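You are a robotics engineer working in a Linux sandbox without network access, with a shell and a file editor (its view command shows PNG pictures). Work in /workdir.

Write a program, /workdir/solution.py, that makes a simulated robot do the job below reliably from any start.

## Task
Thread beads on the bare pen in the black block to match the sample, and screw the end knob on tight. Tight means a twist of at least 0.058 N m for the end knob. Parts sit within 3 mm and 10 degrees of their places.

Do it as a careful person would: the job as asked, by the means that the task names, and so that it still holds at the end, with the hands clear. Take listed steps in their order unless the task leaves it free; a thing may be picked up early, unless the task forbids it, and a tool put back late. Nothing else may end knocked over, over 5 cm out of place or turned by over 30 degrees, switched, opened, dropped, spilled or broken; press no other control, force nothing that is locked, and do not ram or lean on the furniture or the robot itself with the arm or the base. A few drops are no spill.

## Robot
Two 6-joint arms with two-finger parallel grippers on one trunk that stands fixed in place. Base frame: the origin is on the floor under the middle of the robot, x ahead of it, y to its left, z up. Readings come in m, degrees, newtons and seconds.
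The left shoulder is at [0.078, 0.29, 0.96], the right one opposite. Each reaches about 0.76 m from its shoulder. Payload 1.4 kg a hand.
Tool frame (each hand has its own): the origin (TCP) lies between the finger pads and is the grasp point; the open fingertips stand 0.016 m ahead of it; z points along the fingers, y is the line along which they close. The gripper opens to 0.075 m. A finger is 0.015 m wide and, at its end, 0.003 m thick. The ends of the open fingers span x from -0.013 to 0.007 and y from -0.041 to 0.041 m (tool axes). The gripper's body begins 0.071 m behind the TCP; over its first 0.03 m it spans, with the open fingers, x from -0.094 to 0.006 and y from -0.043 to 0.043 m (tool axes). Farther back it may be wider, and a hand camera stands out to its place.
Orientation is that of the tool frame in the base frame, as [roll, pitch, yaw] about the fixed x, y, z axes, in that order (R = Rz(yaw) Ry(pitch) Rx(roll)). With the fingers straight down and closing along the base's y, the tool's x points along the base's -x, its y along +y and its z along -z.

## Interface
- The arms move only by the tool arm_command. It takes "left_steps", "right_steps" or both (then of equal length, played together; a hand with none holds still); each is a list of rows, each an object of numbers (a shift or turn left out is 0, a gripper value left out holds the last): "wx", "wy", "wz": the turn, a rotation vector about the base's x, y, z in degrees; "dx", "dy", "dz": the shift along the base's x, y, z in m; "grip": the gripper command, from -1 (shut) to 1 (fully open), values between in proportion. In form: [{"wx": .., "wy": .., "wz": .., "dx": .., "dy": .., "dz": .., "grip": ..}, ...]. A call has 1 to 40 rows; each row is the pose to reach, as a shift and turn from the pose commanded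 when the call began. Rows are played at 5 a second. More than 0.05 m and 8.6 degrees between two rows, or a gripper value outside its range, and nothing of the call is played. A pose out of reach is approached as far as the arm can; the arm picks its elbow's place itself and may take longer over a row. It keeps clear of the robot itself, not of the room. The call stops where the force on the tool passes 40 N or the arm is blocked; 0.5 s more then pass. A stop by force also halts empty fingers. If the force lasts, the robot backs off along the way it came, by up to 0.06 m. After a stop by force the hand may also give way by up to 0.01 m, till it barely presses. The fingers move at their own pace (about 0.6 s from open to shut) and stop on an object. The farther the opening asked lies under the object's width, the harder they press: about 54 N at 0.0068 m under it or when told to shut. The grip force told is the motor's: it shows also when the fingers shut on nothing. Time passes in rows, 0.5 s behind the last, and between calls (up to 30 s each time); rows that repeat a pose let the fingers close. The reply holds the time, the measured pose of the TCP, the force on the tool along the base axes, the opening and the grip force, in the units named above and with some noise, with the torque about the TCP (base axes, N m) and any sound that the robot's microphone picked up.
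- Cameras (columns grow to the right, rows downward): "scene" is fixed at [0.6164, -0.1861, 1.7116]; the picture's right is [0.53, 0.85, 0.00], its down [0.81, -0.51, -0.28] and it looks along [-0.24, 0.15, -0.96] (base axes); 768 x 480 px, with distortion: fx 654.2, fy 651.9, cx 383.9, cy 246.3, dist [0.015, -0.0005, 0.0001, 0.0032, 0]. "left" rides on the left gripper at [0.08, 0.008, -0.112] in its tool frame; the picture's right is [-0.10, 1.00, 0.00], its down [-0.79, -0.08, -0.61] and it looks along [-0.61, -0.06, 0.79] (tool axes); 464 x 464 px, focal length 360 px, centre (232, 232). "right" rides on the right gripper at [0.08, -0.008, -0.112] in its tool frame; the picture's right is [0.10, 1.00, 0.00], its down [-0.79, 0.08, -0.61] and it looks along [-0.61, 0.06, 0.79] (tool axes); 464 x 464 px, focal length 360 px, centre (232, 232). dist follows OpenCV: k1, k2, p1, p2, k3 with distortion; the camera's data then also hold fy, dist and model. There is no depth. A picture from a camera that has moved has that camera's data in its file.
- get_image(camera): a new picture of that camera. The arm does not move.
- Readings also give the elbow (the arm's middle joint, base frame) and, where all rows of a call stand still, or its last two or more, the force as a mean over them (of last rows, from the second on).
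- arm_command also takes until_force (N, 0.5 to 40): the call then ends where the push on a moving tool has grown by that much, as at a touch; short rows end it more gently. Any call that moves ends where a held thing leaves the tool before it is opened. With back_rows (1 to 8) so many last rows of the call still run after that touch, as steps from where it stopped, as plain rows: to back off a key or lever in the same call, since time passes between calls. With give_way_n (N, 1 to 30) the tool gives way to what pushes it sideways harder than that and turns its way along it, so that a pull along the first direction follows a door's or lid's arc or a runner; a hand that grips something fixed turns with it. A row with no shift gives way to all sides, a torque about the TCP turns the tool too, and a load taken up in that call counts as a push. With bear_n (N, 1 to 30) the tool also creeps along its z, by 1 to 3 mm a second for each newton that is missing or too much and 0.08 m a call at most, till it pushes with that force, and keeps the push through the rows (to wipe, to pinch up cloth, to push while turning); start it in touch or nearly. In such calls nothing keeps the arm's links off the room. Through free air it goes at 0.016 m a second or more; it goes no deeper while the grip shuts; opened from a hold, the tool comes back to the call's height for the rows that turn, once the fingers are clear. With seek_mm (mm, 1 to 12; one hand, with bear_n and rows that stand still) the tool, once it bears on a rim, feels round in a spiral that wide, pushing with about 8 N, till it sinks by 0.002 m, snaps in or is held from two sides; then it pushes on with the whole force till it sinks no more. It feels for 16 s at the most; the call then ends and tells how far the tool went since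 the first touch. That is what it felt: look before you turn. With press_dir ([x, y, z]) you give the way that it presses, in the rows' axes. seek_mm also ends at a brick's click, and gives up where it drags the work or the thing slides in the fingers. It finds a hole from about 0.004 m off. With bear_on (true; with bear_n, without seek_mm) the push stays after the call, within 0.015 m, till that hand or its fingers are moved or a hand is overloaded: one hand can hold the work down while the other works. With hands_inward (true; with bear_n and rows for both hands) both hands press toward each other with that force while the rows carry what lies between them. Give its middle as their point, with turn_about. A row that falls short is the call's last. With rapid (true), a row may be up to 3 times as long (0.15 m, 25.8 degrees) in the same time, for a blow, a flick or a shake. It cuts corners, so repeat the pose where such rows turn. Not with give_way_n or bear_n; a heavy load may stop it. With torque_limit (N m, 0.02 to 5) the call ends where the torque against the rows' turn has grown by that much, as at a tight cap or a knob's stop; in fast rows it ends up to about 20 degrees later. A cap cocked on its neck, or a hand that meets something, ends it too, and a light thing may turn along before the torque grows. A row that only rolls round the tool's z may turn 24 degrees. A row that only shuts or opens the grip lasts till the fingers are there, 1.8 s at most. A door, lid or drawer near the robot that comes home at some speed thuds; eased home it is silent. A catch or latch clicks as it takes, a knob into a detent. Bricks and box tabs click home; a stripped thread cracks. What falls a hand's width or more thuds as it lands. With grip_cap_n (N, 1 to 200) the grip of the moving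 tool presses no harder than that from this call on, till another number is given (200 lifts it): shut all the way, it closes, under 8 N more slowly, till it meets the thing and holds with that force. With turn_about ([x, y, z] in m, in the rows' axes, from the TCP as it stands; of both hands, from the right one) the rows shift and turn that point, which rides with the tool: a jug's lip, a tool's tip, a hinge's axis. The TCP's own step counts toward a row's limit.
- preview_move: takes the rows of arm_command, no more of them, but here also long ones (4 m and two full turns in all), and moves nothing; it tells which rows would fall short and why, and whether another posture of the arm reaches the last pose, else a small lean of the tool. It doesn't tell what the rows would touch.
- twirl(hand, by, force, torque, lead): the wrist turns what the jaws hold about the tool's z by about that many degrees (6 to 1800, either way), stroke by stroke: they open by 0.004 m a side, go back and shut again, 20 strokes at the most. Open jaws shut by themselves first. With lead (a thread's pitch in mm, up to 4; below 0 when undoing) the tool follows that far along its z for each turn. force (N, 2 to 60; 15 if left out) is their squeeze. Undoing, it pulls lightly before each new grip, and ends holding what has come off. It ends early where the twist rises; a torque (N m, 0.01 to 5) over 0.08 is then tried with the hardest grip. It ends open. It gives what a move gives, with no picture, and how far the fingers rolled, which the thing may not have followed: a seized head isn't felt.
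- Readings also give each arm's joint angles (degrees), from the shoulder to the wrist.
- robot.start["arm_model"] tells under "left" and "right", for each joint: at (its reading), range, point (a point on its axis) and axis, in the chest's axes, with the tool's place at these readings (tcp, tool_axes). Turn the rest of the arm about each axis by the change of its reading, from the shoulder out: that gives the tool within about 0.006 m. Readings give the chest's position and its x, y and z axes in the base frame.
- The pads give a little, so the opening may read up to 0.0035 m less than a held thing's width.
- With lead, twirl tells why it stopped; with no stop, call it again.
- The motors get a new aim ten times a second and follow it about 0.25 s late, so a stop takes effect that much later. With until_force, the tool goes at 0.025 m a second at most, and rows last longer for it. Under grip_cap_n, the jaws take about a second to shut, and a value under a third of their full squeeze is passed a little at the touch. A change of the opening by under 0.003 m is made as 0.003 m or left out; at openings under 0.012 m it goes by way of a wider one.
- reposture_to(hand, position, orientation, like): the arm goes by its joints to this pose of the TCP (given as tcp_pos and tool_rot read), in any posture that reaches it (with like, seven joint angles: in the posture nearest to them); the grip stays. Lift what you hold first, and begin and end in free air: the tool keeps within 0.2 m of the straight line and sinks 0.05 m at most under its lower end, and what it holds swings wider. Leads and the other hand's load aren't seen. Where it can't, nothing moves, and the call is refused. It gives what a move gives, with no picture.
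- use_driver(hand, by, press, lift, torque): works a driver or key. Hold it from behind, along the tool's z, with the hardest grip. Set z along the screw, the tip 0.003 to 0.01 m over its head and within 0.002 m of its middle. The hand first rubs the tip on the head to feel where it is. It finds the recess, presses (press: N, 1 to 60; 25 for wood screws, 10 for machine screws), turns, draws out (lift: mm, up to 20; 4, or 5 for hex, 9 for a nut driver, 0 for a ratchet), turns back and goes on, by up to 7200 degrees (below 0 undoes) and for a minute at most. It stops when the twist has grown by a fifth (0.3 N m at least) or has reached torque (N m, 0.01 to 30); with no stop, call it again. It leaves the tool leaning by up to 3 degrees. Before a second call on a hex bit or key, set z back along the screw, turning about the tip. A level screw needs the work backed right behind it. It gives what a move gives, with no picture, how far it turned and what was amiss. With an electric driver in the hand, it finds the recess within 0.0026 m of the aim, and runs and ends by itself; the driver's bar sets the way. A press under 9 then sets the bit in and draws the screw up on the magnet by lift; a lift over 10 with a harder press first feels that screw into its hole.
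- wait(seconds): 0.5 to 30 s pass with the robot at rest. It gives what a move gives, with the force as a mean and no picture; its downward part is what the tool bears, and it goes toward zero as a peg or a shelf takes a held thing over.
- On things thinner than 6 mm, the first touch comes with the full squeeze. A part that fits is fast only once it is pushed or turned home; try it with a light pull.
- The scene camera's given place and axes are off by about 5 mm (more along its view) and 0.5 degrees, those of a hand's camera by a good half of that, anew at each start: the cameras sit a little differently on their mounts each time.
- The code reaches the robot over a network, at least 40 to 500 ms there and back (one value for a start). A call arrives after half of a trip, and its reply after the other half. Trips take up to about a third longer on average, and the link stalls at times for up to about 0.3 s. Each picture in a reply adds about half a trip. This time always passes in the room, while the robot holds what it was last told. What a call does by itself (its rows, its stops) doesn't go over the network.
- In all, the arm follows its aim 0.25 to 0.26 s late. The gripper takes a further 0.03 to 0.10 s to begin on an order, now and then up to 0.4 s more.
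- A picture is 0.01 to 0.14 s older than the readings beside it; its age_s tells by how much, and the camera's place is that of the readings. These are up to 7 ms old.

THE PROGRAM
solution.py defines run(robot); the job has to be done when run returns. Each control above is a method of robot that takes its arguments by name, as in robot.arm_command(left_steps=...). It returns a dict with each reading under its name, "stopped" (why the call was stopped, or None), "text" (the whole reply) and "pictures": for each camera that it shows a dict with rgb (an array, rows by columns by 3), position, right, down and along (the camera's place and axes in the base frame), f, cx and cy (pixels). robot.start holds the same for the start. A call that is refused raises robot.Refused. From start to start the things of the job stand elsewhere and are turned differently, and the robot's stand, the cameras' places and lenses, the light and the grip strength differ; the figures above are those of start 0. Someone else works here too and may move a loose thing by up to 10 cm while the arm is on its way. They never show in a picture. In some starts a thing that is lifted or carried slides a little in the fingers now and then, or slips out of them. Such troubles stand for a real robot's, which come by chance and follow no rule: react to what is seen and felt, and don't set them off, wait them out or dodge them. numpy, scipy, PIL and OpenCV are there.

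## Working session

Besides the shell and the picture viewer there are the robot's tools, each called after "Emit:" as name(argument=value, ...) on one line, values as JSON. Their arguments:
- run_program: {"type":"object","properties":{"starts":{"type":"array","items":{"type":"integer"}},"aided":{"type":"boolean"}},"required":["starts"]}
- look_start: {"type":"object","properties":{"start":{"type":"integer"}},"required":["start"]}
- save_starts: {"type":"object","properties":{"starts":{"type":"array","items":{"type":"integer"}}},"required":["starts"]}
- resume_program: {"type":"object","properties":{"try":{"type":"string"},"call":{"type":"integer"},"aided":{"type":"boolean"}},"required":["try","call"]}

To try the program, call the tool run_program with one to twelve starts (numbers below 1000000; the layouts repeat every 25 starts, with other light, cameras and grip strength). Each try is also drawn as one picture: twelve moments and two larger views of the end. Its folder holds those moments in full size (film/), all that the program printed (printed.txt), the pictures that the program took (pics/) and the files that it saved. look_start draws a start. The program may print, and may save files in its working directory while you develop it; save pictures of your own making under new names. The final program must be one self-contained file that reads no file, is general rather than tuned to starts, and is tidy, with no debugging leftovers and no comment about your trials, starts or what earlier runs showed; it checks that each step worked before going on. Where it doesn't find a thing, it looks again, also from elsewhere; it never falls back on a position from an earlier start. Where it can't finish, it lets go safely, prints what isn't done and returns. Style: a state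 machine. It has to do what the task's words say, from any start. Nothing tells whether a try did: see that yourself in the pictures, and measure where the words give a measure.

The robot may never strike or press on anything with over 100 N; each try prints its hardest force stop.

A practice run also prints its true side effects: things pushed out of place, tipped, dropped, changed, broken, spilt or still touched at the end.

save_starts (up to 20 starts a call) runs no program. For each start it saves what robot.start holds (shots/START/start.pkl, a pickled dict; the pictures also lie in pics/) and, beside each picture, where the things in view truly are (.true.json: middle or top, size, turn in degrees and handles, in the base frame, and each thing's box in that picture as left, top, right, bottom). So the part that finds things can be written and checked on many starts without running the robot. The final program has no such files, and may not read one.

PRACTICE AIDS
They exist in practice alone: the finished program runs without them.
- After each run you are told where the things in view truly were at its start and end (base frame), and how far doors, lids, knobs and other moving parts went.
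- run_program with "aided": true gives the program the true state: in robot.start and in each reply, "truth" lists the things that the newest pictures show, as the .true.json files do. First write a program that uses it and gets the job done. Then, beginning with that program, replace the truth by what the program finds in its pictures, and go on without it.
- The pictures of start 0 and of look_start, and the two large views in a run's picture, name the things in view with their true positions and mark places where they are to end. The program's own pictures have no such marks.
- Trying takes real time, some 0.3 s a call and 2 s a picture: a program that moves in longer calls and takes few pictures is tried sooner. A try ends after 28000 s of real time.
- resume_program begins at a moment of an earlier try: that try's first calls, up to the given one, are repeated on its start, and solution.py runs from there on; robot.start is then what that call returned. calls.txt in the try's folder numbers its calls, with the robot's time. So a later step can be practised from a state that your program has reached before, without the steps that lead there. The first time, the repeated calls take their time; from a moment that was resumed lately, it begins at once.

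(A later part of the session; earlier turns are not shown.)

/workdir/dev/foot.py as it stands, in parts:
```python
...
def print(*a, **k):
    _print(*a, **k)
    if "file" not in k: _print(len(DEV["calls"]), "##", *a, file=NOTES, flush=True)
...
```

```bash
cd /workdir && sed -n 860,1270p solution.py
```

```text
    expected = np.r_[np.tile(Arm.EXPECTED, len(arms)), points.ravel()]
    weights = np.r_[np.tile(Arm.SPREAD, len(arms)), slack.ravel()] ** -2.0
    state = np.r_[np.concatenate([arm.errors for arm in arms]), points.ravel()]
    first = count * len(arms)
    for _ in range(6):
        normal, pull = np.diag(weights), weights * (expected - state)
        twists = {view: view.arm.twists(view) for view in views}
        for view, number, pixel in sightings:
            own, place = count * arms.index(view.arm) + np.arange(count), first + 3 * number + np.arange(3)
            point = state[place]
            seen = view.camera.local(point)
            slope = view.focus / seen[2] * np.c_[np.eye(2), -seen[:2] / seen[2]] @ view.camera.R.T
            rows = np.c_[slope @ np.c_[-np.eye(3), skew(point - view.camera.p)] @ twists[view], slope]
            miss = pixel - view.project(point)
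            weight = 1 / (noise ** 2 + miss @ miss / 4)
            columns = np.r_[own, place]
            normal[np.ix_(columns, columns)] += weight * rows.T @ rows
            pull[columns] += weight * rows.T @ miss
        state = state + np.linalg.solve(normal, pull)
        for arm, errors in zip(arms, state[:first].reshape(-1, count)):
            arm.errors = errors.copy()
        for view in views:
            view.place()
    return state[first:].reshape(-1, 3)


def calibrate(arms, views):
    """Fit the arms to the sightings of beads, matching them ever more strictly."""
    sightings = {kind: spot(views, kind) for kind in BEADS}
    for gate, noise in ((45, 8), (15, 2), (7, 0.8), (4, 0.5)):
        things = [thing for kind in BEADS if gate < 10 or kind.name not in ("gold", "white")
                  for thing in gather(sightings[kind], kind, gate)[:2 if kind.name == "gold" else 1]]
        if len(things) < 3:
            raise Trouble("too few beads in view to calibrate the arms")
        wood = np.array([np.median([s.wood for s in thing.sightings]) for thing in things])
        places = [meet(thing.sightings, thing.kind.levels[int(share > 0.4)]) for thing, share in zip(things, wood)]
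        slack = np.c_[np.full((len(things), 2), 0.1), np.where(abs(wood - 0.4) < 0.25, 6, 0.4) * MM]
        seen = [(s.view, number, s.pixel) for number, thing in enumerate(things) for s in thing.sightings]
        adjust(arms, np.array(places), slack, seen, noise)
        for view in views:
            view.place()


# ---------------------------------------------------------------- obstacles

class Ground:
    """What stands on the table: the columns that no view saw through to its green."""

    CELL, ORIGIN, SIZE = 4 * MM, np.array([-0.2, -0.9]), (300, 450)
    TRUNK = np.array([[0.162, 0.45, 0.865], [0.06, 0.15, 2]])    # corners of the robot's plate and mast
    LEVELS = np.array([2, 36, 56, 90, 130, 175]) * MM           # heights that are tested
    TOPS = np.array([17, 50, 90, 130, 175, 300, np.inf]) * MM   # of what is left there; then the walls
    WALL_MARGIN = 12 * MM                                       # a wall may stand short of the green's edge

    def __init__(self):
        self.cells = np.dstack(np.indices(self.SIZE)) * self.CELL + self.ORIGIN
        self.trunk, self.distances = self.TRUNK, None
        self.clear()

    def clear(self):
        self.free = np.zeros((len(self.LEVELS), *self.SIZE), bool)
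        self.wood = np.zeros(self.SIZE)     # the views' votes for a board

    def over(self, height):
        return np.dstack([self.cells, np.full(self.SIZE, TABLE + height)])

    def index(self, points):
        cells = np.rint((points[:, :2] - self.ORIGIN) / self.CELL).astype(int)
        return tuple(np.clip(cells, 0, np.subtract(self.SIZE, 1)).T)

    def carve(self, views, arms):
        """Add what some views show."""
        self.trunk = self.TRUNK + np.mean([arm.errors[12:15] for arm in arms], axis=0) * [1, 0, 1]
        for view in views:
            self.free |= [sample(view.table, view.project(self.over(height))) > 0.9 for height in self.LEVELS]
            self.wood += sample(2 * view.mask(WOOD) - 1, view.project(self.over(BOARD)))
        top = cv2.morphologyEx(np.uint8(self.free[0]), cv2.MORPH_OPEN, np.ones((7, 7)))
        _, labels, stats, _ = cv2.connectedComponentsWithStats(top)
        corners = np.argwhere(labels == 1 + stats[1:, 4].argmax())
        stand = np.vstack([(arm.base[:2] + 0.13 * heading(a)[:2] - self.ORIGIN) / self.CELL
                           for arm in arms for a in np.arange(8) * np.pi / 4])
        self.top, self.room_mask = self.hull(corners), self.hull(np.vstack([corners, stand]))
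        inner = (cv2.erode(self.top, np.ones((7, 7))) > 0) & (self.cells[..., 0] > self.trunk[0, 0] + 0.02)
        self.solid = ~np.logical_or.accumulate(self.free) & inner
        for level in self.solid[1:]:
            level[:] = cv2.morphologyEx(np.uint8(level), cv2.MORPH_OPEN, np.ones((5, 5)))

    def forget(self, pens, parts):
        """Take out the pens above their blocks and the loose parts; balls stand for them instead."""
        boards = cv2.dilate(np.uint8(self.wood > 0), np.ones((3, 3))) > 0
        for place in pens:
            self.solid[2:, norm(self.cells - place[:2]) < 0.1] = False
        for part in parts:
            self.solid[0, (norm(self.cells - part.place[:2]) < part.kind.radius + 12 * MM) & ~boards] = False

    def hull(self, cells):
        outline = cv2.convexHull(np.int32(cells[:, ::-1]))
        return cv2.fillConvexPoly(np.zeros(self.SIZE, np.uint8), outline, 1)

    def measure(self):
        """Work out each cell's distance from what stands up to each level; it is negative inside."""
        def reach(region):
            return np.maximum(cv2.distanceTransform(np.uint8(region), cv2.DIST_L2, 5) - 0.5, 0) * self.CELL

        self.distances = np.dstack([reach(~layer) - reach(layer) for layer in (*self.solid, self.room_mask == 0)])
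        self.distances[..., -1] -= self.WALL_MARGIN

    def clearances(self, balls):
        """The room between each ball (columns) and what stands up to each level (rows)."""
        beside = sample(self.distances, (balls[None, :, 1::-1] - self.ORIGIN[::-1]) / self.CELL)[0].T
        above = balls[:, 2] - TABLE - self.TOPS[:, None]
        inside = np.minimum(np.maximum(beside, above), 0)
        return np.hypot(np.maximum(beside, 0), np.maximum(above, 0)) + inside - balls[:, 3]

    def room(self, balls, others=(), lowest=0):
        """The least room between an arm's balls and the obstacles, `others` among them.

        The fingers may reach below level `lowest`.
        """
        hand, body = balls[:HAND], balls[FINGERS:]
        outside = np.maximum(np.c_[hand[:, 0], abs(hand[:, 1]), hand[:, 2]] - self.trunk[:, None], 0)
        least = min(np.min(norm(outside) - hand[:, 3]) - 16 * MM, np.min(body[:, 2] - body[:, 3]) - TABLE)
        if self.distances is None:
            return least
        room = self.clearances(balls)
        room[-1, HAND + 4:] = np.inf
        room[:lowest, :FINGERS] = np.inf
        return min(least, room.min(), gap_between(balls, np.array(others)) if len(others) else np.inf)

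    def bare(self, place, radius):
        """Whether the table's green was seen all round a place."""
        return self.free[0][self.index(place + radius * np.array([heading(angle) for angle in range(6)]))].all()

    def shows(self, eye, point, others):
        """Whether nothing higher than a board stands between a camera and a point."""
        line = np.c_[np.linspace(point, eye, 12)[2:], np.full(10, 5 * MM)]
        return self.clearances(line)[1:].min() > 0 and gap_between(line, np.array(others)) > 0


# ---------------------------------------------------------------- the job

# Survey views: ahead of and beside the work's middle (m), the hand's swing and tilt (degrees).
SIGHTS = [(-0.06, -0.22, 0, 10), (0.08, -0.22, 30, 20), (0.18, -0.08, 15, 12), (-0.10, -0.05, -20, 5),
          (0.06, 0, 25, 30), (0.19, 0.03, -10, 12), (-0.02, 0, 0, 18), (0.08, 0.18, -35, 20),
          (-0.08, 0.16, 10, 10), (0.01, 0.08, -45, 25)]
# A picking hand's tilt and swing (degrees); the fine ones serve only where no usual one does.
USUAL = list(product((-30, -20, -10, 10, 20, 25, 30, 35, 40, 45, 48, 51, 54), range(-120, 121, 10)))
FINE = list(product([*range(-35, 0, 5), *range(5, 35, 5), *range(32, 55, 2)], range(-120, 121, 5)))
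ABOVE = 55 * MM * UP                                            # from where it looks at its part
DRAW = 40 * MM                                                  # how far a part out of reach is drawn nearer
NUDGES = np.array([0, 0, 0.9, -0.9, 0, 1.5, -1.5, 0, 0]) * MM   # lengthwise offsets after each miss of the rod
Grasp = namedtuple("Grasp", "arm azimuth tilt opening room")
Post = namedtuple("Post", "cost azimuth pose balls")            # a place to watch a pen from
Threading = namedtuple("Threading", "cost azimuth watch")


def strain(q):
    """A cost that grows as the arm stretches, which makes it less precise."""
    return max(0, 65 - q[2] / DEG) / 10 + max(0, 38 - q[2] / DEG) / 2


def tower(place):
    """Balls that cover a pen, which may lean a little in its socket."""
    heights = np.arange(COLLAR - 25 * MM, TIP + 5 * MM, 10 * MM)
    return [np.r_[place[:2], height, np.interp(height - COLLAR, [0, 25 * MM], [9 * MM, 13 * MM])] for height in heights]


def grip_point(kind, tilt):
    """Where a part's middle lies in the tool frame when the fingertips reach round its foot."""
    lowest = np.array([-1.5 * MM * np.sign(tilt), 0, max(1.6 * MM, 0.32 * kind.half) - kind.half])
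    return hand_pose(lowest, 0, tilt, CORNER if tilt > 0 else HEEL).local(np.zeros(3))


class Job:
    """The state machine: each state is a method that returns the next one."""

    TRIES = 9                           # at one step
    TURNS = 9                           # of the knob at the most
    MARGIN = 0.035                      # N m, several times the error of a measured twist

    def __init__(self, robot):
        self.rig = Rig(robot)
        self.arms, self.ground = self.rig.arms, self.rig.ground
        self.things = []                # the loose parts, the best seen first
        self.pen = self.tip = self.sample = None
        self.order, self.done = [], 0
        self.posts, self.ways, self.tried = {}, {}, []
        self.thing = self.grasp = self.held = None
        self.in_doubt = False           # whether the next part may be on the rod already
        self.twists = []                # read at the end of each stroke on the knob
        self.turned = self.surplus = 0.0        # the sums of the strokes' angles and of their twists beyond TIGHT
        self.verified = False
        self.failures, self.searches = Counter(), 0
        self.troubles = Trouble, robot.Refused, ValueError, cv2.error       # the last two: fits without a solution

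    def run(self):
        state = self.survey
        while state:
            try:
                state = state()
            except self.troubles as trouble:
                print(f"{state.__name__}: {trouble}")
                self.failures[state.__name__, self.done] += 1
                spent = self.failures[state.__name__, self.done] >= self.TRIES
                state = self.finish if spent else self.recover

    @property
    def kind(self):
        return self.order[self.done]

    @property
    def needed(self):
        """How many parts like the next one are still to be threaded."""
        return self.order[self.done:].count(self.kind)

    @property
    def tight(self):
        return self.surplus > self.MARGIN

    @property
    def seat(self):
        """The height of the top of what is threaded."""
        return COLLAR + sum(2 * kind.half for kind in self.order[:self.done])

    def rest(self, number):
        """Where the middle of a part belongs."""
        tops = np.cumsum([2 * kind.half for kind in self.order])
        return flat(self.pen) + (COLLAR + tops[number] - self.order[number].half) * UP

    @property
    def foot(self):
        """The point about which the pen leans in its socket."""
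        return flat(self.pen) + (TABLE + 6 * MM) * UP

    # ------------------------------------------------------------ looking around

    def survey(self):
        """Look over the table from many poses, calibrate the arms and find everything."""
        views = []
        for arm in self.arms:
            self.rig.anchor(arm)
            for bearing in (50, 25, -5):
                self.rig.travel(arm, arm.home(bearing * DEG), OPEN)
                views.append(self.rig.look(arm))
        self.ground.carve(views, self.arms)
        self.ground.solid[:] = False
        self.ground.measure()
        beads = [found[0].place for kind in BEADS[1:] if (found := gather(spot(views, kind), kind, 45, least=2))]
        if not beads:
            raise Trouble("no beads in view")
        views += self.look_around(flat(np.mean(beads, axis=0)) + TABLE * UP, SIGHTS)
        for arm in self.arms:
            find_fingertips(arm, [view for view in views if view.arm is arm])
        for view in views:
            view.place()
        calibrate(self.arms, views)
        self.ground.clear()
        self.update_things(views)
        return self.read_sample

    def look_around(self, middle, sights):
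        ahead, views = unit(flat(middle)), []
        for arm in self.arms:
            self.rig.park(self.rig.other(arm))
            for far, beside, swing, tilt in sights:
                target = middle + far * ahead + beside * arm.inward * np.cross(UP, ahead)
                pose = self.overview(arm, target, swing * DEG * arm.inward, tilt * DEG)
                if pose is not None:
                    self.rig.travel(arm, pose, OPEN)
                    views.append(self.rig.look(arm))
        return views

    def overview(self, arm, target, swing, tilt):
        """A high pose that looks at a target, as near to the given swing and tilt as there is room."""
        changes = sorted(product(range(-75, 76, 15), range(0, 41, 5)), key=lambda c: abs(c[0]) + 3 * c[1])
        for more_swing, more_tilt in np.radians(changes):
            angles = arm.bearing(target) + swing + more_swing, tilt + more_tilt
            near = arm.facing(target, *angles, 0)
            pose = arm.facing(target, *angles, (near.at(CORNER)[2] - CRUISE - 0.02) / (near.R @ GAZE)[2])
            q = arm.solve(pose)
            if (q is not None and arm.distance(pose.p) > 0.19 and self.rig.gap(arm, q, OPEN) > 0.05
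                    and self.ground.room(arm.balls(q, OPEN), self.rig.towers) > 0.04):
                return pose
        return None

    def update_things(self, views):
        """Take the pen, the sample, the loose parts and the obstacles from new views."""
        things = take_stock(views)
        for barrel in [thing for thing in things if thing.kind is BARREL][1::-1]:
            top = np.array([flat(barrel.place) + 22 * MM * heading(a) + (TABLE + BLOCK) * UP for a in range(6)])
            colours = [sample(s.view.colour, s.view.project(top)[None]) for s in barrel.sightings]
            colour = np.median(colours, axis=(0, 1, 2))
            if WOOD.likeness(colour) > 0.5:
                self.sample = barrel.place
            elif colour[2] < -0.6 and (self.pen is None or norm(barrel.place - self.pen) > 4 * MM):
                self.pen, self.tip = barrel.place, flat(barrel.place) + TIP * UP
        if self.pen is None or self.sample is None:
            raise Trouble("the bare pen or the sample is not in view")
        fresh = [Thing(thing.kind, thing.place) for thing in things
                 if thing.kind in PARTS and norm(thing.place - self.pen) < 0.45]
        self.things = fresh + [old for old in self.things if seen_empty(views, old.place) == 0
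                               and all(norm(old.place - new.place) > 0.02 for new in fresh)]
        self.rig.towers = tower(self.pen) + tower(self.sample)
        self.ground.carve(views, self.arms)
        self.ground.forget([self.pen, self.sample], self.things)
        self.ground.measure()
        self.posts, self.ways = {arm: self.find_posts(arm, self.pen, TIP - 30 * MM) for arm in self.arms}, {}

    def find_posts(self, arm, place, height):
        """The poses from which an arm's camera sees a pen from the side, the best first."""
        target, posts = flat(place) + height * UP, []
        for distance, swing in product((0.25, 0.29, 0.33, 0.38, 0.44), np.radians(range(-100, 101, 5))):
            azimuth = arm.bearing(place) + swing
            for tilt in np.radians([40, 33]):
                pose = arm.facing(target, azimuth, tilt, distance)
                q = arm.solve(pose)
                if q is not None and self.in_sight(pose.times(arm.mount()).p, target):
                    balls = arm.balls(q, OPEN)
                    if self.ground.room(balls, self.rig.towers) > 0.015 and arm.distance(pose.p) > 0.17:
                        posts.append(Post(12 * (distance - 0.25) + 0.1 * abs(swing) + strain(q), azimuth, pose, balls))
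                        break
        return sorted(posts, key=lambda post: post.cost)

    def side_views(self, place, count):
        """Close views of a pen from different sides."""
        views, azimuths = [], []
        for arm in sorted(self.arms, key=lambda each: each.distance(place)):
            self.rig.park(self.rig.other(arm))
            for post in self.find_posts(arm, place, COLLAR + 30 * MM) if len(views) < count else []:
                if len(views) < count and all(abs(wrap(post.azimuth - azimuth)) > 27 * DEG for azimuth in azimuths):
                    self.rig.travel(arm, post.pose, OPEN)
                    views.append(self.rig.look(arm))
                    azimuths.append(post.azimuth)
        if not views:
            raise Trouble("no pose gives a side view")
        return views

    def in_sight(self, eye, target):
        """Whether the other pen stands neither before nor behind the one that is looked at."""
        side = unit(np.cross(UP, target - eye))
        return max(abs(side @ (place - eye)) for place in (self.pen, self.sample)) > 0.035

    def read_pen(self, place, count):
        """The beads on a finished pen from the collar up, or None if they are not clear."""
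        views = self.side_views(place, count)
        for view in views:
            barrel = trace(view, BARREL, place, view.pixels(10 * MM, place))
            view.camera = view.camera.moved(place - view.on_plane(barrel.pixel, place))
        kinds, scores = zip(*read_stack(views, place))
        return list(kinds) if min(scores) > 0.3 else None

    def read_sample(self):
        beads = self.read_pen(self.sample, 2 + self.failures["read_sample", 0])
        if beads is None:
            raise Trouble("the sample's beads are not clear")
        self.order = beads + [KNOB]
        print("sample:", ", ".join(kind.name for kind in self.order))
        return self.choose

    def search(self):
        """Look over the table again, each time from other poses."""
        self.searches += 1
        wider = 1 + 0.15 * self.failures["choose", self.done]
        sights = np.array(SIGHTS[self.searches % 2::2]) * [wider, wider, 1, 1]
        sights += np.random.default_rng(self.searches).uniform(-1, 1, sights.shape) * [0.03, 0.03, 15, 3]
        self.update_things(self.look_around(flat(self.pen) * 0.9 + TABLE * UP, sights))
        return self.inspect if self.in_doubt else self.pending

    @property
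    def pending(self):
        """The state that begins the first step that is not done."""
        if not self.order:
            return self.read_sample
        return self.choose if self.done < len(self.order) else self.verify if self.tight else self.screw

    def seated(self, view, number, lift=0.0):
        """How far from its nominal place a view shows a threaded bead, or None if it is not there."""
        kind, rest = self.order[number], self.rest(number) + lift * UP
        place = view.on_plane(trace(view, kind, rest, view.pixels(8 * MM, rest)).pixel, rest)
        return place - rest if match([view], kind, place) > 0.3 and abs(place - rest)[2] < 5 * MM else None

    def inspect(self):
        """See whether the part that left the fingers got onto the pen."""
        loose = sum(thing.kind is self.kind for thing in self.things)
        self.in_doubt = False
        if loose >= self.needed:
            return self.choose
        if self.kind is KNOB or all(self.seated(view, self.done) is not None for view in self.side_views(self.pen, 2)):
            return self.advance
        return self.choose

    def verify(self):
        """Compare the finished pen with the sample."""
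        if self.read_pen(self.pen, 2 + self.failures["verify", self.done]) != self.order[:-1]:
            raise Trouble("the pen does not look like the sample")
        self.verified = True
        return self.finish

    # ------------------------------------------------------------ picking

    def choose(self):
        """Choose the next part, the arm and the hand's direction; the less well seen spares come last."""
        things = [thing for thing in self.things if thing.kind is self.kind]
        if not things:
            raise Trouble(f"no {self.kind.name} is in view")
        for choice, angles, least in ((things[:self.needed], USUAL, 3 * MM), (things, FINE, -6 * MM)):
            plans = [(cost + self.afterwards(grasp) + 60 * (rank >= self.needed), grasp, thing)
                     for rank, thing in enumerate(choice) for cost, grasp in self.grasps(thing, angles, least)]
            for _, grasp, thing in sorted(plans, key=lambda plan: plan[0]):
                pose = hand_pose(thing.place, grasp.azimuth, grasp.tilt, grip_point(thing.kind, grasp.tilt))
                if self.rig.can_descend(grasp.arm, pose, grasp.opening):
```

```bash
cd /workdir && sed -n 1270,1669p solution.py
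```

```text
                if self.rig.can_descend(grasp.arm, pose, grasp.opening):
                    self.grasp, self.thing = grasp, thing
                    self.tried.append(grasp)
                    return self.pick
        self.thing = things[self.failures["rake", self.done] % len(things)]
        return self.rake

    def afterwards(self, grasp):
        """The cost of what follows from a grasp; one that cannot thread has to put its part down."""
        way = self.threading(grasp.arm, grasp.tilt)
        repeats = sum(each.arm is grasp.arm and abs(each.azimuth - grasp.azimuth) < 15 * DEG for each in self.tried)
        return 3 * repeats + (way.cost if way else 20)

    def obstacles(self, but=None):
        """Balls that cover the pens and the loose parts."""
        return self.rig.towers + [np.r_[thing.place, thing.kind.radius] for thing in self.things if thing is not but]

    def grasps(self, thing, angles, least):
        """The ways to take a part that leave the hand at least so much room, each with its cost."""
        others = self.obstacles(but=thing)
        for arm, (tilt, swing) in product(self.arms, np.radians(angles)):
            azimuth = arm.bearing(thing.place) + swing
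            pose = hand_pose(thing.place, azimuth, tilt, grip_point(thing.kind, tilt))
            q = arm.solve(pose, 2 * DEG)
            if q is None or not self.ground.shows(pose.times(arm.mount()).p + ABOVE, thing.place, others):
                continue
            for spare, penalty in ((21 * MM, 0), (11 * MM, 2)):
                opening = 2 * thing.kind.radius + spare
                room = self.ground.room(arm.balls(q, opening), others, int(thing.raised))
                if room > least:
                    cost = (abs(tilt / DEG - 36) + abs(swing / DEG) / 5) / 8 + strain(q) / 2 + penalty
                    cost += np.interp(room / MM, [-6, 3, 10], [35, 3.5, 0])
                    yield cost, Grasp(arm, azimuth, tilt, opening, room)
                if room > 10 * MM:
                    break

    def close_in(self, arm, pose, opening):
        """Go to above a pose at the chosen part, and return the hand's sighting of the part from there."""
        self.rig.park(self.rig.other(arm))
        self.rig.travel(arm, pose.moved(ABOVE), opening)
        self.things.remove(self.thing)
        seen = self.sight(arm, self.thing.place, 15 * MM)
        if seen.share < (0.4 if self.kind is KNOB else 0.6) or self.kind.oddness(seen.colour) > 1.3:
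            raise Trouble(f"the {self.kind.name} is no longer where it was")
        return seen

    def pick(self):
        """Take the part under the hand's camera and lift it.

        A view from above and the height at which the fingertips touch down give the part's place;
        the flat view from between the fingers only centres it sideways.
        """
        arm, azimuth, tilt, opening, room = self.grasp
        offset = grip_point(self.kind, tilt)
        above = self.close_in(arm, hand_pose(self.thing.place, azimuth, tilt, offset), opening)
        place = above.view.at_height(above.pixel, self.thing.place[2])
        self.rig.land(arm, offset, place + 22 * MM * UP, 3 * MM, 3 * MM)
        self.rig.hover(arm, offset, place, 2.5 * MM, 2.5 * MM)
        height = self.rig.touch_down(arm) + self.kind.half
        if abs(height - place[2]) > 6 * MM:
            raise Trouble("the fingertips meet something at another height than the part's foot")
        if height < place[2] + np.clip(room, 0, 3 * MM):        # or else the hand may rest on a neighbour
            place = above.view.at_height(above.pixel, height)
        close = self.sight(arm, place, 3 * MM)
        if close.share > 0.6:
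            side = close.view.across(place)
            place += side * (side @ (close.view.on_plane(close.pixel, place) - place))
        self.rig.land(arm, offset, place, 1.3 * MM, 0.9 * MM)
        if norm(place - arm.pose.at(offset)) > 3 * MM:
            raise Trouble("the fingers do not get to the part")
        self.rig.grip(arm, 0, 6)                    # slowly, so that the part neither tips nor shoots out
        self.rig.grip(arm, 0)
        self.held = arm.pose.local(place) * [1, 0, 1]
        self.check_hold()
        self.rig.rise(arm)
        askew = arm.width < 2 * self.kind.radius - 2.4 * MM and len(self.tried) < 4
        return self.align if self.threading(arm, tilt) and not askew else self.set_down

    def rake_plan(self):
        """The arm, its roomiest pose and the point of its shut fingers that rests on the part's far side."""
        thing, plans = self.thing, []
        arm = min(self.arms, key=lambda each: each.distance(thing.place))
        bearing, others = arm.bearing(thing.place), self.obstacles(but=thing)
        edge = thing.place + thing.kind.half * UP + 4 * MM * heading(bearing)
        for tilt, swing, side in product(np.radians(range(40, 61, 2)), np.radians(range(-30, 31, 5)), (1, -1)):
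            offset = NAIL * [1, -side, 1]
            pose = hand_pose(edge, bearing + swing, tilt, offset, side * 90 * DEG)
            ends = [arm.solve(pose.moved(-way * heading(bearing)), 8 * DEG) for way in (0, DRAW)]
            if all(q is not None for q in ends):
                room = min(self.ground.room(arm.balls(q, 0), others) for q in ends)
                if room > 0:
                    plans.append((strain(ends[0]) + 0.5 * max(0, 12 - room / MM), pose, offset))
        for _, pose, offset in sorted(plans, key=lambda plan: plan[0]):
            if not thing.raised and self.rig.can_descend(arm, pose, 0):
                return arm, pose, offset
        raise Trouble(f"the {self.kind.name} is out of reach")

    def rake(self):
        """Draw a part that no grasp reaches toward the robot, under the side of the shut fingers."""
        arm, pose, offset = self.rake_plan()
        above = self.close_in(arm, pose, 0)
        place = above.view.at_height(above.pixel, self.thing.place[2])
        edge = pose.at(offset) + place - self.thing.place
        self.rig.land(arm, offset, edge + 22 * MM * UP, 3 * MM, 3 * MM)
        self.rig.hover(arm, offset, edge, 6 * MM, 2 * MM)
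        self.rig.touch_down(arm)
        start, pressed = arm.pose, arm.pose.moved(-10 * MM * UP)
        way = -(DRAW + 10 * MM) * heading(arm.bearing(place))       # the pressing hand trails by the excess
        self.rig.follow(arm, self.rig.line(arm, pressed, pressed.moved(way)))
        self.things.insert(0, Thing(self.kind, place + flat(arm.pose.at(offset) - start.at(offset))))
        self.rig.rise(arm)
        return self.choose

    def sight(self, arm, place, reach):
        """A hand's sighting of the next part within reach of a place."""
        view, kind = self.rig.look(arm), DOME if self.kind is KNOB else self.kind
        mask = np.maximum(view.standing(), view.mask(kind))
        seen = examine(view, kind, place, view.pixels(reach, place), mask)
        if reach > 5 * MM:
            seen = examine(view, kind, view.at_height(seen.pixel, place[2]), 3, mask)
        return seen

    def holding(self):
        return -1 * MM < 2 * self.kind.radius - self.grasp.arm.width < 4 * MM

    def check_hold(self):
        if not self.holding():
            raise Trouble(f"the fingers do not hold the {self.kind.name}")

    # ------------------------------------------------------------ threading

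    def over_pen(self, arm, azimuth, tilt, height, offset):
        """The joints that hold a part on the pen's axis at a height, if there is room for the arm."""
        q = arm.solve(hand_pose(flat(self.pen) + height * UP, azimuth, tilt, offset))
        if q is None or self.ground.room(arm.balls(q, AJAR), tower(self.sample)) < 12 * MM:
            return None
        return q

    def threading(self, arm, tilt):
        """The hand's azimuth over the pen and a pose from which the other hand can watch."""
        key = arm, tilt, self.done, self.failures["align", self.done]
        if key not in self.ways:
            self.ways[key] = self.plan_threading(arm, tilt) if tilt > 19 * DEG else None
        return self.ways[key]

    def plan_threading(self, arm, tilt):
        offset, ways = grip_point(self.kind, tilt), []
        wanted = (135 + 5 * (self.failures["align", self.done] % 3)) * DEG
        for swing in range(-30, 71, 10):
            azimuth = arm.bearing(self.pen) + swing * DEG * arm.inward
            path = [self.over_pen(arm, azimuth, tilt, height, offset) for height in (TIP + 0.04, TIP + 0.01, self.seat)]
            if all(q is not None for q in path):
                busy = np.vstack([arm.balls(q, AJAR) for q in path])
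                for post in self.posts[self.rig.other(arm)]:
                    error = abs(abs(wrap(azimuth - post.azimuth)) - wanted)
                    if error < 18 * DEG:
                        cost = abs(swing - 22) / 40 + strain(path[1]) + post.cost + (error / (9 * DEG)) ** 2
                        ways.append((cost, azimuth, post, busy))
        for cost, azimuth, post, busy in sorted(ways, key=lambda way: way[0]):
            if gap_between(post.balls, busy) > 0.03:
                return Threading(cost, azimuth, post.pose)
        return None

    def rod_offset(self, views):
        """How far across some like views the rod's tip lies from the pen's axis, and how much higher.

        The top bead narrows the search, since edges behind the rod can look like it.
        """
        side = views[0].across(self.tip)
        bead = self.seated(views[0], self.done - 1) if self.done else None
        if bead is None and self.kind is KNOB:
            raise Trouble("the top bead is not in its place")
        guess, reach = (np.zeros(3), 9 * MM) if bead is None else (bead, 1.2 * MM + 0.03 * (TIP - self.seat))
        offset, clear = find_rod(views, self.foot, self.tip + flat(guess), self.seat + 2 * MM, reach)
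        if clear > 0.01:
            return guess + offset * side
        if bead is None:
            raise Trouble(f"the {views[0].arm.name} camera does not show the rod")
        return guess

    def measure(self, plate):
        """Where the held part has to go to sit on the rod's tip, as both cameras see it.

        The plate is the watching camera's picture from before the part came down.
        """
        arm, kind = self.grasp.arm, self.kind
        own, watch = self.rig.look(arm), self.rig.look(plate.arm)
        shift, rod = find_held(watch, plate, arm, kind, arm.pose.at(self.held)), self.rod_offset([plate, watch])
        sides = np.array([own.across(self.tip), plate.across(self.tip)])
        offsets = np.sum(sides * [self.rod_offset([own]), rod - shift], axis=1)
        level = np.r_[np.linalg.solve(sides[:, :2], offsets), 0]
        height = plate.on_plane(plate.project(self.tip + rod - shift), self.tip + level)[2] if rod[2] else TIP
        return flat(self.tip) + level + (height + kind.half) * UP

    def align(self):
        """Carry the part over the rod and line it up with the tip."""
        arm, tilt = self.grasp.arm, self.grasp.tilt
        way, watcher = self.threading(arm, tilt), self.rig.other(arm)
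        if way is None:
            raise Trouble("there is no room over the pen")
        self.rig.park(watcher)
        self.rig.travel(arm, hand_pose(self.tip + 40 * MM * UP, way.azimuth, tilt, self.held))
        self.rig.travel(watcher, way.watch, OPEN)
        plate, nudge = self.rig.look(watcher), NUDGES[self.failures["align", self.done]] * heading(way.azimuth)
        target, targets = self.tip + self.kind.half * UP, []
        for tolerance in [3 * MM] + [0.4 * MM] * 6:
            self.check_hold()
            self.rig.hover(arm, self.held, target, 11 * MM if self.kind is KNOB else 7 * MM, tolerance)
            targets.append(self.measure(plate) + nudge)
            target = np.median(targets[-3:], axis=0)
            miss = target - arm.crossing(self.held, target[2])
            if norm(miss) < 0.5 * MM and norm(flat(targets[-1] - target)) < 1 * MM:
                self.set_on_rod(target[2])
                return self.lower
        raise Trouble("the part does not line up with the rod")

    def set_on_rod(self, height):
        """Sink the part past the height at which the rod's tip would stop it."""
        arm, knob = self.grasp.arm, self.kind is KNOB
        self.in_doubt = True
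        self.rig.sink(arm, self.held, height - (7 * MM if knob else 12 * MM))
        if not (self.knob_caught(height) if knob else arm.pose.at(self.held)[2] < height - 7.5 * MM):
            self.in_doubt = False
            raise Trouble(f"the {self.kind.name} did not go onto the rod")

    def knob_caught(self, height):
        """Try the knob with a pull to over the height at which it meets the tip: the pen has to follow."""
        arm = self.grasp.arm
        pull = max(0, height + 8 * MM - arm.pose.at(self.held)[2])
        self.rig.follow(arm, self.rig.line(arm, arm.pose, arm.pose.moved(pull * UP)))
        lift = arm.pose.at(self.held)[2] - height + 4 * MM
        if self.seated(self.rig.look(arm), self.done - 1, lift) is None:
            return False
        self.rig.sink(arm, self.held, height - 7 * MM)
        return True

    def lower(self):
        """Take the part down the rod, which stands the pen upright, and let go."""
        arm = self.grasp.arm
        start, place = arm.pose, arm.pose.at(self.held)
        height = min(place[2], self.rest(self.done)[2] + 3 * MM)
        end = flat(place + (self.foot - place) * (place[2] - height) / (place[2] - self.foot[2])) + height * UP
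        if self.kind is KNOB:
            end = flat(self.pen) + (place[2] - 2 * MM) * UP
        self.held = None
        self.rig.follow(arm, self.rig.line(arm, start, start.moved(end - place)))
        self.let_go(arm)
        return self.confirm

    def let_go(self, arm):
        self.rig.grip(arm, min(arm.width + 12 * MM, OPEN))
        if self.grasp and arm is self.grasp.arm:
            self.held = None
        self.rig.rise(arm)

    def confirm(self):
        if self.kind is not KNOB and self.seated(self.rig.look(self.rig.other(self.grasp.arm)), self.done) is None:
            raise Trouble(f"the {self.kind.name} bead is not on the pen")
        return self.advance

    def advance(self):
        print(f"the {self.kind.name} is on the rod")
        self.done, self.tried, self.in_doubt = self.done + 1, [], False
        return self.pending

    # ------------------------------------------------------------ screwing

    def stroke_plan(self):
        """The arm, tilt and azimuths of the widest clockwise stroke round the pen."""
        plans = []
        for arm, tilt in product(self.arms, np.radians([40, 35, 45, 30, 50])):
            azimuths = arm.bearing(self.pen) - np.radians(np.arange(-60, 61, 5))
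            free = [all(self.over_pen(arm, azimuth, tilt, height, grip_point(KNOB, tilt)) is not None
                        for height in (TIP, TIP + 10 * MM)) for azimuth in azimuths]
            for first, count in product(range(len(azimuths)), (15, 13, 11, 9, 7)):
                if sum(free[first:first + count]) == count:
                    cost = abs(first + count // 2 - 12) / 3 + abs(tilt / DEG - 40) / 5 + 5 * arm.distance(self.pen)
                    plans.append((cost - count, arm, tilt, azimuths[first:first + count]))
        if not plans:
            raise Trouble("there is no room to turn the knob")
        return min(plans, key=lambda plan: plan[0])[1:]

    def screw(self):
        """Turn the knob stroke by stroke until the wrist has clearly felt the twist asked for.

        A stroke begins with a light grip that slips on the seated knob. Only its last degrees are
        made with the full grip, pressing down so that the loose block stays put. The strokes are
        short once the knob resists, and the fingers reach lower if they have slid off its dome.
        """
        for each in self.arms:
            self.rig.park(each)
        arm, tilt, azimuths = self.stroke_plan()
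        offset = grip_point(KNOB, tilt)
        knob = self.rest(-1) - 0.5 * MM * self.failures["screw", self.done] * UP
        self.rig.travel(arm, hand_pose(knob + 20 * MM * UP, azimuths[0], tilt, offset), AJAR)
        if self.seated(self.rig.look(arm), len(self.order) - 2) is None:
            raise Trouble("the pen is not where it was")

        def swing(angles, lift, lead=0):
            poses = [hand_pose(knob + lift * UP, angle, tilt, offset) for angle in angles]
            self.rig.follow(arm, [self.rig.joints(arm, pose) + lead for pose in poses])

        stroke, sag = azimuths, 0.0     # the hand sags while the fingers shut
        while self.turned < self.TURNS * 2 * np.pi and not self.tight:
            self.rig.land(arm, offset, knob + sag * UP, 2 * MM, 1.2 * MM)
            self.rig.grip(arm, 0, 14)
            if not 11 * MM < arm.width < 16 * MM:
                self.done -= arm.width < 8 * MM
                raise Trouble("the fingers do not hold the knob")
            sag += 0.3 * (knob - arm.pose.at(offset))[2]
            swing(stroke[1:-3], -3 * MM)
            self.rig.grip(arm, 0)
            press = arm.push(-3 * UP)
            swing(stroke[-3:], -2 * MM, press)
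            self.turned += np.ptp(stroke)
            stroke = azimuths[-5:] if self.resists(arm) else azimuths
            self.rig.move(arm, [arm.aim - press])
            self.rig.grip(arm, AJAR)
            swing(stroke[::-1], 6 * MM)
        self.rig.rise(arm)
        return self.verify if self.tight else self.finish

    def resists(self, arm):
        """Whether the twist stands out from the wrist's friction in the other strokes; if so, measure it well."""
        self.twists.append(self.rig.mean_twist(arm, 3))
        friction = np.median(self.twists)
        if len(self.twists) < 6 or self.twists[-1] - friction < TIGHT / 2:
            return False
        twist = self.rig.mean_twist(arm, 16) - friction
        self.surplus += max(0, twist - TIGHT)
        print(f"the knob's twist is {twist:.3f} N m")
        return twist > TIGHT / 2

    # ------------------------------------------------------------ troubles and the end

    def free_spots(self):
        """Places on the bare table, those within the easiest reach of both arms first."""
        places = [flat(self.pen) + TABLE * UP - distance * heading(azimuth_of(self.pen) + swing)
                  for distance, swing in product(np.arange(0.11, 0.3, 0.03), np.radians(range(-90, 91, 15)))]
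        for place in sorted(places, key=lambda each: max(abs(arm.distance(each) - 0.4) for arm in self.arms)):
            if all(norm(place - thing.place) > 0.05 for thing in self.things) and self.ground.bare(place, 0.025):
                yield place

    def set_down(self):
        """Stand the held part on a free spot."""
        arm, tilt, others = self.grasp.arm, self.grasp.tilt, self.obstacles()
        for place, swing in product(self.free_spots(), np.radians([0, 25, -25])):
            place = place + self.kind.half * UP
            pose = hand_pose(place, arm.bearing(place) + swing, tilt, self.held)
            q = arm.solve(pose)
            if (q is not None and self.ground.room(arm.balls(q, AJAR) + [0, 0, 0.01, 0.01], others) > -1 * MM
                    and self.rig.can_descend(arm, pose, AJAR)):
                self.rig.park(self.rig.other(arm))
                self.rig.travel(arm, pose.moved(8 * MM * UP))
                self.rig.sink(arm, self.held, place[2] - 2 * MM)
                self.things.insert(0, Thing(self.kind, flat(arm.pose.at(self.held)) + place[2] * UP))
                self.let_go(arm)
                return self.search if self.failures["align", self.done] else self.choose
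        raise Trouble("there is no free spot on the table")

    def holder(self):
        """The arm that carries a part, if one does."""
        return self.grasp.arm if self.held is not None and self.holding() else None

    def recover(self):
        """Get the hands clear, then try again or look at how things stand."""
        holder = self.holder()
        if holder and self.kind is KNOB and norm(holder.pose.at(self.held) - self.tip) < 0.03:
            self.rig.anchor(holder)
            if self.knob_caught(TIP + KNOB.half):
                return self.lower
        for arm in self.arms:
            self.rig.anchor(arm)
            if arm is not holder:
                self.rig.grip(arm, max(AJAR, arm.width))
            self.rig.rise(arm)
        if holder:
            return self.set_down if self.failures["align", self.done] % 3 == 0 else self.align
        self.held = None
        return self.search if self.posts else self.survey

    def finish(self):
        """Put down what is still held, clear the hands and tell how far the job got."""
        for arm in self.arms:
            try:
                self.rig.anchor(arm)
                if arm is self.holder():
                    self.rig.rise(arm)
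                    self.set_down()
                self.let_go(arm)
                self.rig.park(arm)
            except self.troubles as trouble:
                print(f"finish: {trouble}")
        left = [f"threading the {kind.name}" for kind in self.order[self.done:]] if self.order else ["threading"]
        left += ["tightening the knob"] * (not self.tight) + ["the check against the sample"] * (not self.verified)
        print("not done: " + ", ".join(left) if left else "done: the beads match the sample and the knob is tight")


def run(robot):
    Job(robot).run()
```

View /workdir/runs/054_start622/film.png

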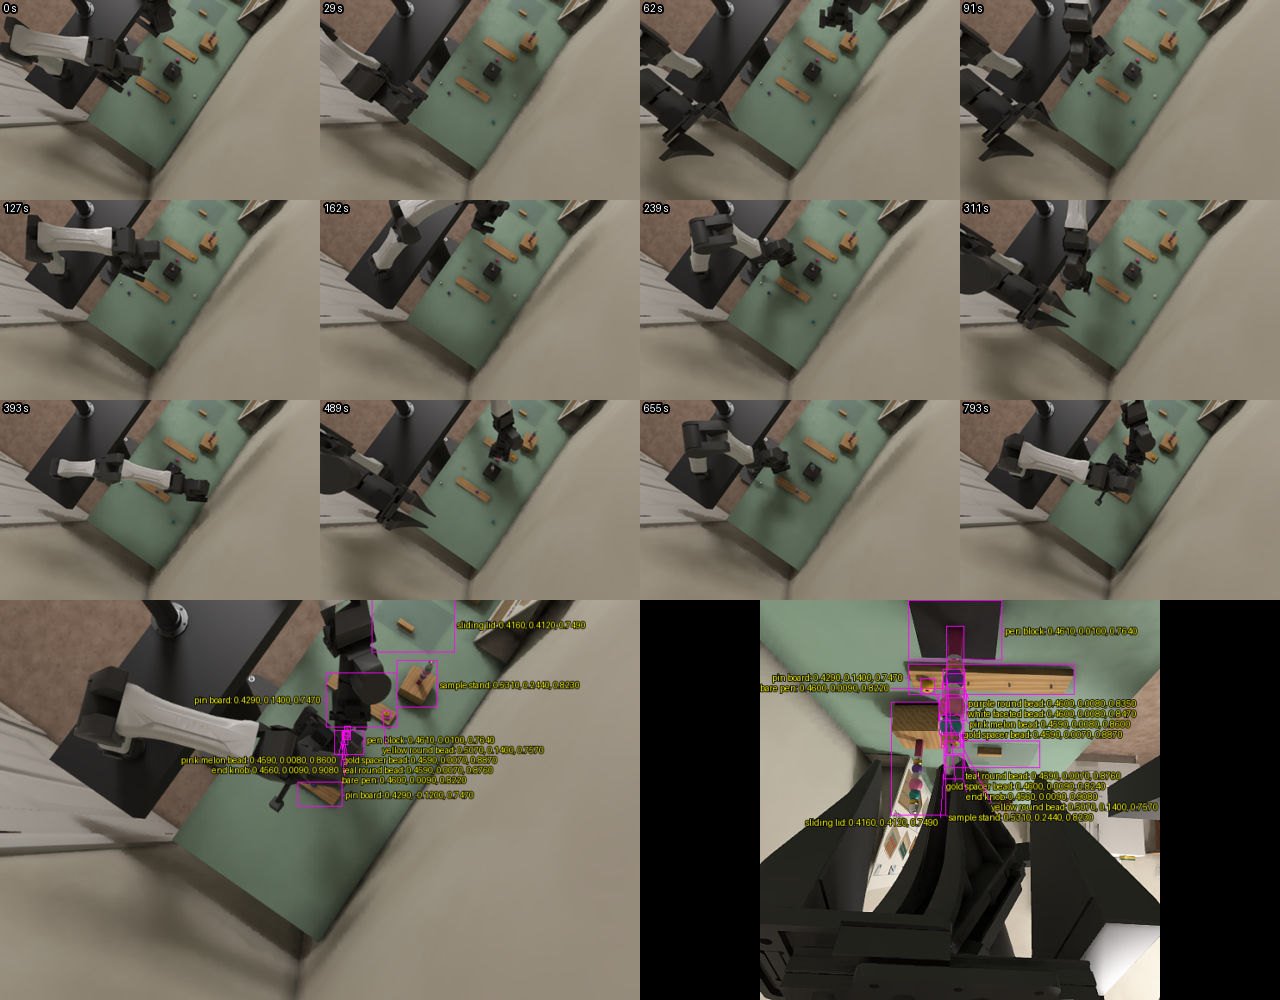

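```bash
cd /workdir/runs/054_start622 && ls; ls pics | tail -20; tail -45 calls.txt | cut -c1-330
```

```text
calls.txt
film
film.png
pics
printed.txt
solution.py
293_left.json
293_left.png
298_left.json
298_left.png
303_left.json
303_left.png
308_left.json
308_left.png
319_right.json
319_right.png
321_left.json
321_left.png
322_right.json
322_right.png
324_left.json
324_left.png
325_right.json
325_right.png
328_left.json
328_left.png
238 690.3 s arm_command
239 692.7 s arm_command
240 695.1 s arm_command
241 697.8 s arm_command
242 700.1 s arm_command
243 700.4 s get_image
244 700.9 s get_image
245 703.6 s arm_command
246 706.1 s arm_command
247 708.5 s arm_command
248 708.8 s get_image
249 709.3 s get_image
250 711.5 s arm_command
251 712.7 s arm_command
252 714.3 s arm_command
253 717.1 s arm_command
254 717.5 s get_image
255 726.2 s arm_command
256 735.0 s arm_command
257 737.0 s arm_command
258 737.3 s get_image
259 739.7 s arm_command
260 742.1 s arm_command
261 744.1 s arm_command
262 746.1 s arm_command
263 746.4 s get_image
264 749.0 s arm_command
265 751.4 s arm_command
266 753.8 s arm_command
267 756.2 s arm_command
268 759.2 s arm_command
269 760.6 s arm_command
270 766.2 s arm_command
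271 771.6 s arm_command
272 778.1 s arm_command
273 778.4 s get_image
274 781.0 s arm_command
275 781.3 s get_image
276 781.8 s get_image
277 784.6 s arm_command
278 784.9 s get_image
279 785.4 s get_image
280 787.6 s arm_command
281 789.0 s arm_command
282 789.3 s get_image
```

```bash
cd /workdir && cat > solution.py <<'EOF'
import numpy as np

def attempt(robot, r, hand, like=True, lift=0.0):
    kw = dict(like=r[hand + "_joint angles"]) if like else {}
    try:
        out = robot.reposture_to(hand=hand, position=(np.array(r[hand + "_tcp_pos"]) + [0, 0, lift]).tolist(),
                                 orientation=r[hand + "_tool_rot"], **kw)
        print(hand, like, lift, "ok")
        return out
    except robot.Refused as e:
        print(hand, like, lift, "refused:", e)
        return r

def run(robot):
    r = robot.wait(seconds=0.5)
    print(r["text"])
    for hand in ("left", "right"):
        r = attempt(robot, r, hand)
    for k in range(4):
        rows = [dict(dy=-0.01), dict(dy=-0.02), dict(dy=-0.02)]
        print(robot.preview_move(right_steps=rows)["text"][:300])
        r = robot.arm_command(right_steps=rows)
        print("moved", r["right_tcp_pos"], r["stopped"])
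        r = attempt(robot, r, "right")
        r = attempt(robot, r, "left")
EOF
```

```text
(no output)
```

Emit:
resume_program(try="054_start622", call=282)

```text
start 622: the program ran to its end; ended at 808 s after 19 calls; force stops 0; side effects: bp knob is still touched; picture: runs/055_start622/film.png
truly, at the start (base frame, m): gold spacer bead middle [0.324, -0.051, 0.744], turned -6.0 degrees; purple round bead middle [0.335, -0.206, 0.747], turned 160.0 degrees; white faceted bead middle [0.63, -0.024, 0.745], turned -167.0 degrees; pink melon bead middle [0.448, 0.083, 0.748], turned 177.0 degrees; teal round bead middle [0.613, -0.201, 0.747], turned 67.0 degrees; gold spacer bead middle [0.323, -0.001, 0.744], turned -48.0 degrees; end knob middle [0.272, -0.188, 0.748], turned -120.0 degrees; bare pen middle [0.461, 0.01, 0.822], turned -90.0 degrees; pin board middle [0.429, 0.14, 0.747], turned -90.0 degrees; pen block middle [0.461, 0.01, 0.764], turned -90.0 degrees; pin board middle [0.429, -0.12, 0.747], turned -90.0 degrees; blue faceted bead middle [0.455, -0.12, 0.755], turned -90.0 degrees; yellow round bead middle [0.507, 0.14, 0.757], turned -90.0 degrees; sample stand middle [0.531, 0.244, 0.823], turned -85.0 degrees; sliding lid middle [0.416, 0.412, 0.749], turned 0.0 degrees
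truly, at the end (base frame, m): gold spacer bead middle [0.459, 0.007, 0.887], turned 6.0 degrees; purple round bead middle [0.46, 0.008, 0.835], turned 165.0 degrees; white faceted bead middle [0.46, 0.008, 0.847], turned -135.0 degrees; pink melon bead middle [0.459, 0.008, 0.86], turned -160.0 degrees; teal round bead middle [0.459, 0.007, 0.876], turned 116.0 degrees; gold spacer bead middle [0.46, 0.009, 0.824], turned -40.0 degrees; end knob middle [0.455, 0.009, 0.908], turned -110.0 degrees; bare pen middle [0.46, 0.009, 0.822], turned -90.0 degrees; pen block middle [0.461, 0.01, 0.764], turned -90.0 degrees; blue faceted bead middle [0.455, -0.12, 0.755], turned -90.0 degrees; pin board middle [0.429, -0.12, 0.747], turned -90.0 degrees; yellow round bead middle [0.507, 0.14, 0.757], turned -90.0 degrees; pin board middle [0.429, 0.14, 0.747], turned -90.0 degrees; sample stand middle [0.531, 0.244, 0.823], turned -85.0 degrees; sliding lid middle [0.416, 0.412, 0.749], turned 0.0 degrees
clock: 790.7
left_tcp_pos: [0.4464, -0.0, 0.9327]
left_tool_rot: [178.7, 41.6, 125.3]
left_contact_force: [-0.4, -0.3, -2.8]
left_mean force: [-0.43, -0.04, -2.63]
left_ft_torque: [0.0, 0.03, -0.03]
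left_gripper_width: 0.0126
left_grasp_force: 49.9
left_joint angles: [35.2, 22.7, 0.0, 95.0, 22.0, 78.4, -14.8]
left_elbow: [0.1599, 0.2301, 1.204]
right_tcp_pos: [0.4438, -0.0762, 0.9499]
right_tool_rot: [177.9, 39.9, -99.0]
right_contact_force: [0.2, -0.8, 1.2]
right_mean force: [-0.04, -0.32, 1.07]
right_ft_torque: [-0.06, 0.02, -0.03]
right_gripper_width: 0.0745
right_grasp_force: 0.0
right_joint angles: [21.8, 24.6, 0.0, 85.0, 49.3, 55.2, -53.4]
right_elbow: [0.1809, -0.2521, 1.2]
chest position: [-0.0, -0.0001, 0.96]
chest axes: [[1.0, 0.0, 0.0], [0.0, 1.0, 0.0], [0.0, 0.0, 1.0]]
left True 0.0 ok
right True 0.0 ok
every row is in reach
moved [0.4455, -0.0943, 0.9441] None
right True 0.0 ok
left True 0.0 ok
every row is in reach
moved [0.4483, -0.1131, 0.9403] None
right True 0.0 ok
left True 0.0 ok
every row is in reach
moved [0.451, -0.1318, 0.9375] None
right True 0.0 ok
left True 0.0 ok
every row is in reach
moved [0.4531, -0.1509, 0.9345] None
right True 0.0 ok
left True 0.0 ok
```

```bash
cd /workdir && cat > solution.py <<'EOF'
import numpy as np

def attempt(robot, r, hand, like=True, lift=0.0):
    kw = dict(like=r[hand + "_joint angles"]) if like else {}
    try:
        out = robot.reposture_to(hand=hand, position=(np.array(r[hand + "_tcp_pos"]) + [0, 0, lift]).tolist(),
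                                 orientation=r[hand + "_tool_rot"], **kw)
        print(hand, "ok", np.round(r["left_tcp_pos"], 4), np.round(r["right_tcp_pos"], 4))
        return out
    except robot.Refused as e:
        print(hand, "refused:", e, np.round(r["left_tcp_pos"], 4), np.round(r["right_tcp_pos"], 4))
        return r

def run(robot):
    r = robot.start
    robot.get_image(camera="left")
    for hand in ("left", "right"):
        r = attempt(robot, r, hand)
    for k in range(5):
        rows = [dict(dy=0.004, dz=0.003), dict(dy=0.008, dz=0.003), dict(dy=0.008, dz=0.003)]
        p = robot.preview_move(right_steps=rows)["text"][:200]
        r = robot.arm_command(right_steps=rows)
        print("moved", p, r["stopped"], r["right_contact_force"])
        r = attempt(robot, r, "right")
        r = attempt(robot, r, "left")
EOF
```

```text
(no output)
```

Emit:
resume_program(try="054_start622", call=281)

```text
start 622: the program ran to its end; ended at 802 s after 23 calls; force stops 0; side effects: bp knob is still touched; picture: runs/056_start622/film.png
truly, at the start (base frame, m): gold spacer bead middle [0.324, -0.051, 0.744], turned -6.0 degrees; purple round bead middle [0.335, -0.206, 0.747], turned 160.0 degrees; white faceted bead middle [0.63, -0.024, 0.745], turned -167.0 degrees; pink melon bead middle [0.448, 0.083, 0.748], turned 177.0 degrees; teal round bead middle [0.613, -0.201, 0.747], turned 67.0 degrees; gold spacer bead middle [0.323, -0.001, 0.744], turned -48.0 degrees; end knob middle [0.272, -0.188, 0.748], turned -120.0 degrees; bare pen middle [0.461, 0.01, 0.822], turned -90.0 degrees; pin board middle [0.429, 0.14, 0.747], turned -90.0 degrees; pen block middle [0.461, 0.01, 0.764], turned -90.0 degrees;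 pin board middle [0.429, -0.12, 0.747], turned -90.0 degrees; blue faceted bead middle [0.455, -0.12, 0.755], turned -90.0 degrees; yellow round bead middle [0.507, 0.14, 0.757], turned -90.0 degrees; sample stand middle [0.531, 0.244, 0.823], turned -85.0 degrees; sliding lid middle [0.416, 0.412, 0.749], turned 0.0 degrees
truly, at the end (base frame, m): gold spacer bead middle [0.459, 0.007, 0.887], turned 6.0 degrees; purple round bead middle [0.46, 0.008, 0.835], turned 165.0 degrees; white faceted bead middle [0.46, 0.008, 0.847], turned -135.0 degrees; pink melon bead middle [0.459, 0.008, 0.86], turned -160.0 degrees; teal round bead middle [0.459, 0.007, 0.876], turned 116.0 degrees; gold spacer bead middle [0.46, 0.009, 0.824], turned -40.0 degrees; end knob middle [0.456, 0.009, 0.91], turned -110.0 degrees; bare pen middle [0.46, 0.009, 0.822], turned -90.0 degrees; pen block middle [0.461, 0.01, 0.764], turned -90.0 degrees; yellow round bead middle [0.507, 0.14, 0.757], turned -90.0 degrees; blue faceted bead middle [0.455, -0.12, 0.755], turned -90.0 degrees; pin board middle [0.429, 0.14, 0.747], turned -90.0 degrees; pin board middle [0.429, -0.12, 0.747], turned -90.0 degrees; sample stand middle [0.531, 0.244, 0.823], turned -85.0 degrees; sliding lid middle [0.416, 0.412, 0.749], turned 0.0 degrees
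left refused: it found no way there; nothing moved [ 0.4463 -0.      0.9324] [ 0.4438 -0.0762  0.9499]
right refused: it found no way there; nothing moved [ 0.4463 -0.      0.9324] [ 0.4438 -0.0762  0.9499]
moved every row is in reach None [-4.6, -2.1, -2.4]
right refused: it found no way there; nothing moved [ 4.464e-01 -2.000e-04  9.328e-01] [ 0.44   -0.0696  0.9485]
left refused: it found no way there; nothing moved [ 4.464e-01 -2.000e-04  9.328e-01] [ 0.44   -0.0696  0.9485]
moved every row is in reach None [-4.6, -1.9, -1.2]
right refused: it found no way there; nothing moved [ 4.466e-01 -5.000e-04  9.333e-01] [ 0.4402 -0.0604  0.953 ]
left refused: it found no way there; nothing moved [ 4.466e-01 -5.000e-04  9.333e-01] [ 0.4402 -0.0604  0.953 ]
moved every row is in reach None [-6.4, -2.4, -2.7]
right refused: it found no way there; nothing moved [ 4.468e-01 -6.000e-04  9.337e-01] [ 0.4411 -0.0514  0.9556]
left refused: it found no way there; nothing moved [ 4.468e-01 -6.000e-04  9.337e-01] [ 0.4411 -0.0514  0.9556]
moved every row is in reach None [-4.2, -2.4, -1.4]
right refused: it found no way there; nothing moved [ 4.468e-01 -6.000e-04  9.338e-01] [ 0.442  -0.0433  0.9593]
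left refused: it found no way there; nothing moved [ 4.468e-01 -6.000e-04  9.338e-01] [ 0.442  -0.0433  0.9593]
moved every row is in reach None [-3.9, -1.7, -0.7]
right refused: it found no way there; nothing moved [ 4.469e-01 -7.000e-04  9.342e-01] [ 0.4417 -0.0345  0.962 ]
left refused: it found no way there; nothing moved [ 4.469e-01 -7.000e-04  9.342e-01] [ 0.4417 -0.0345  0.962 ]
```

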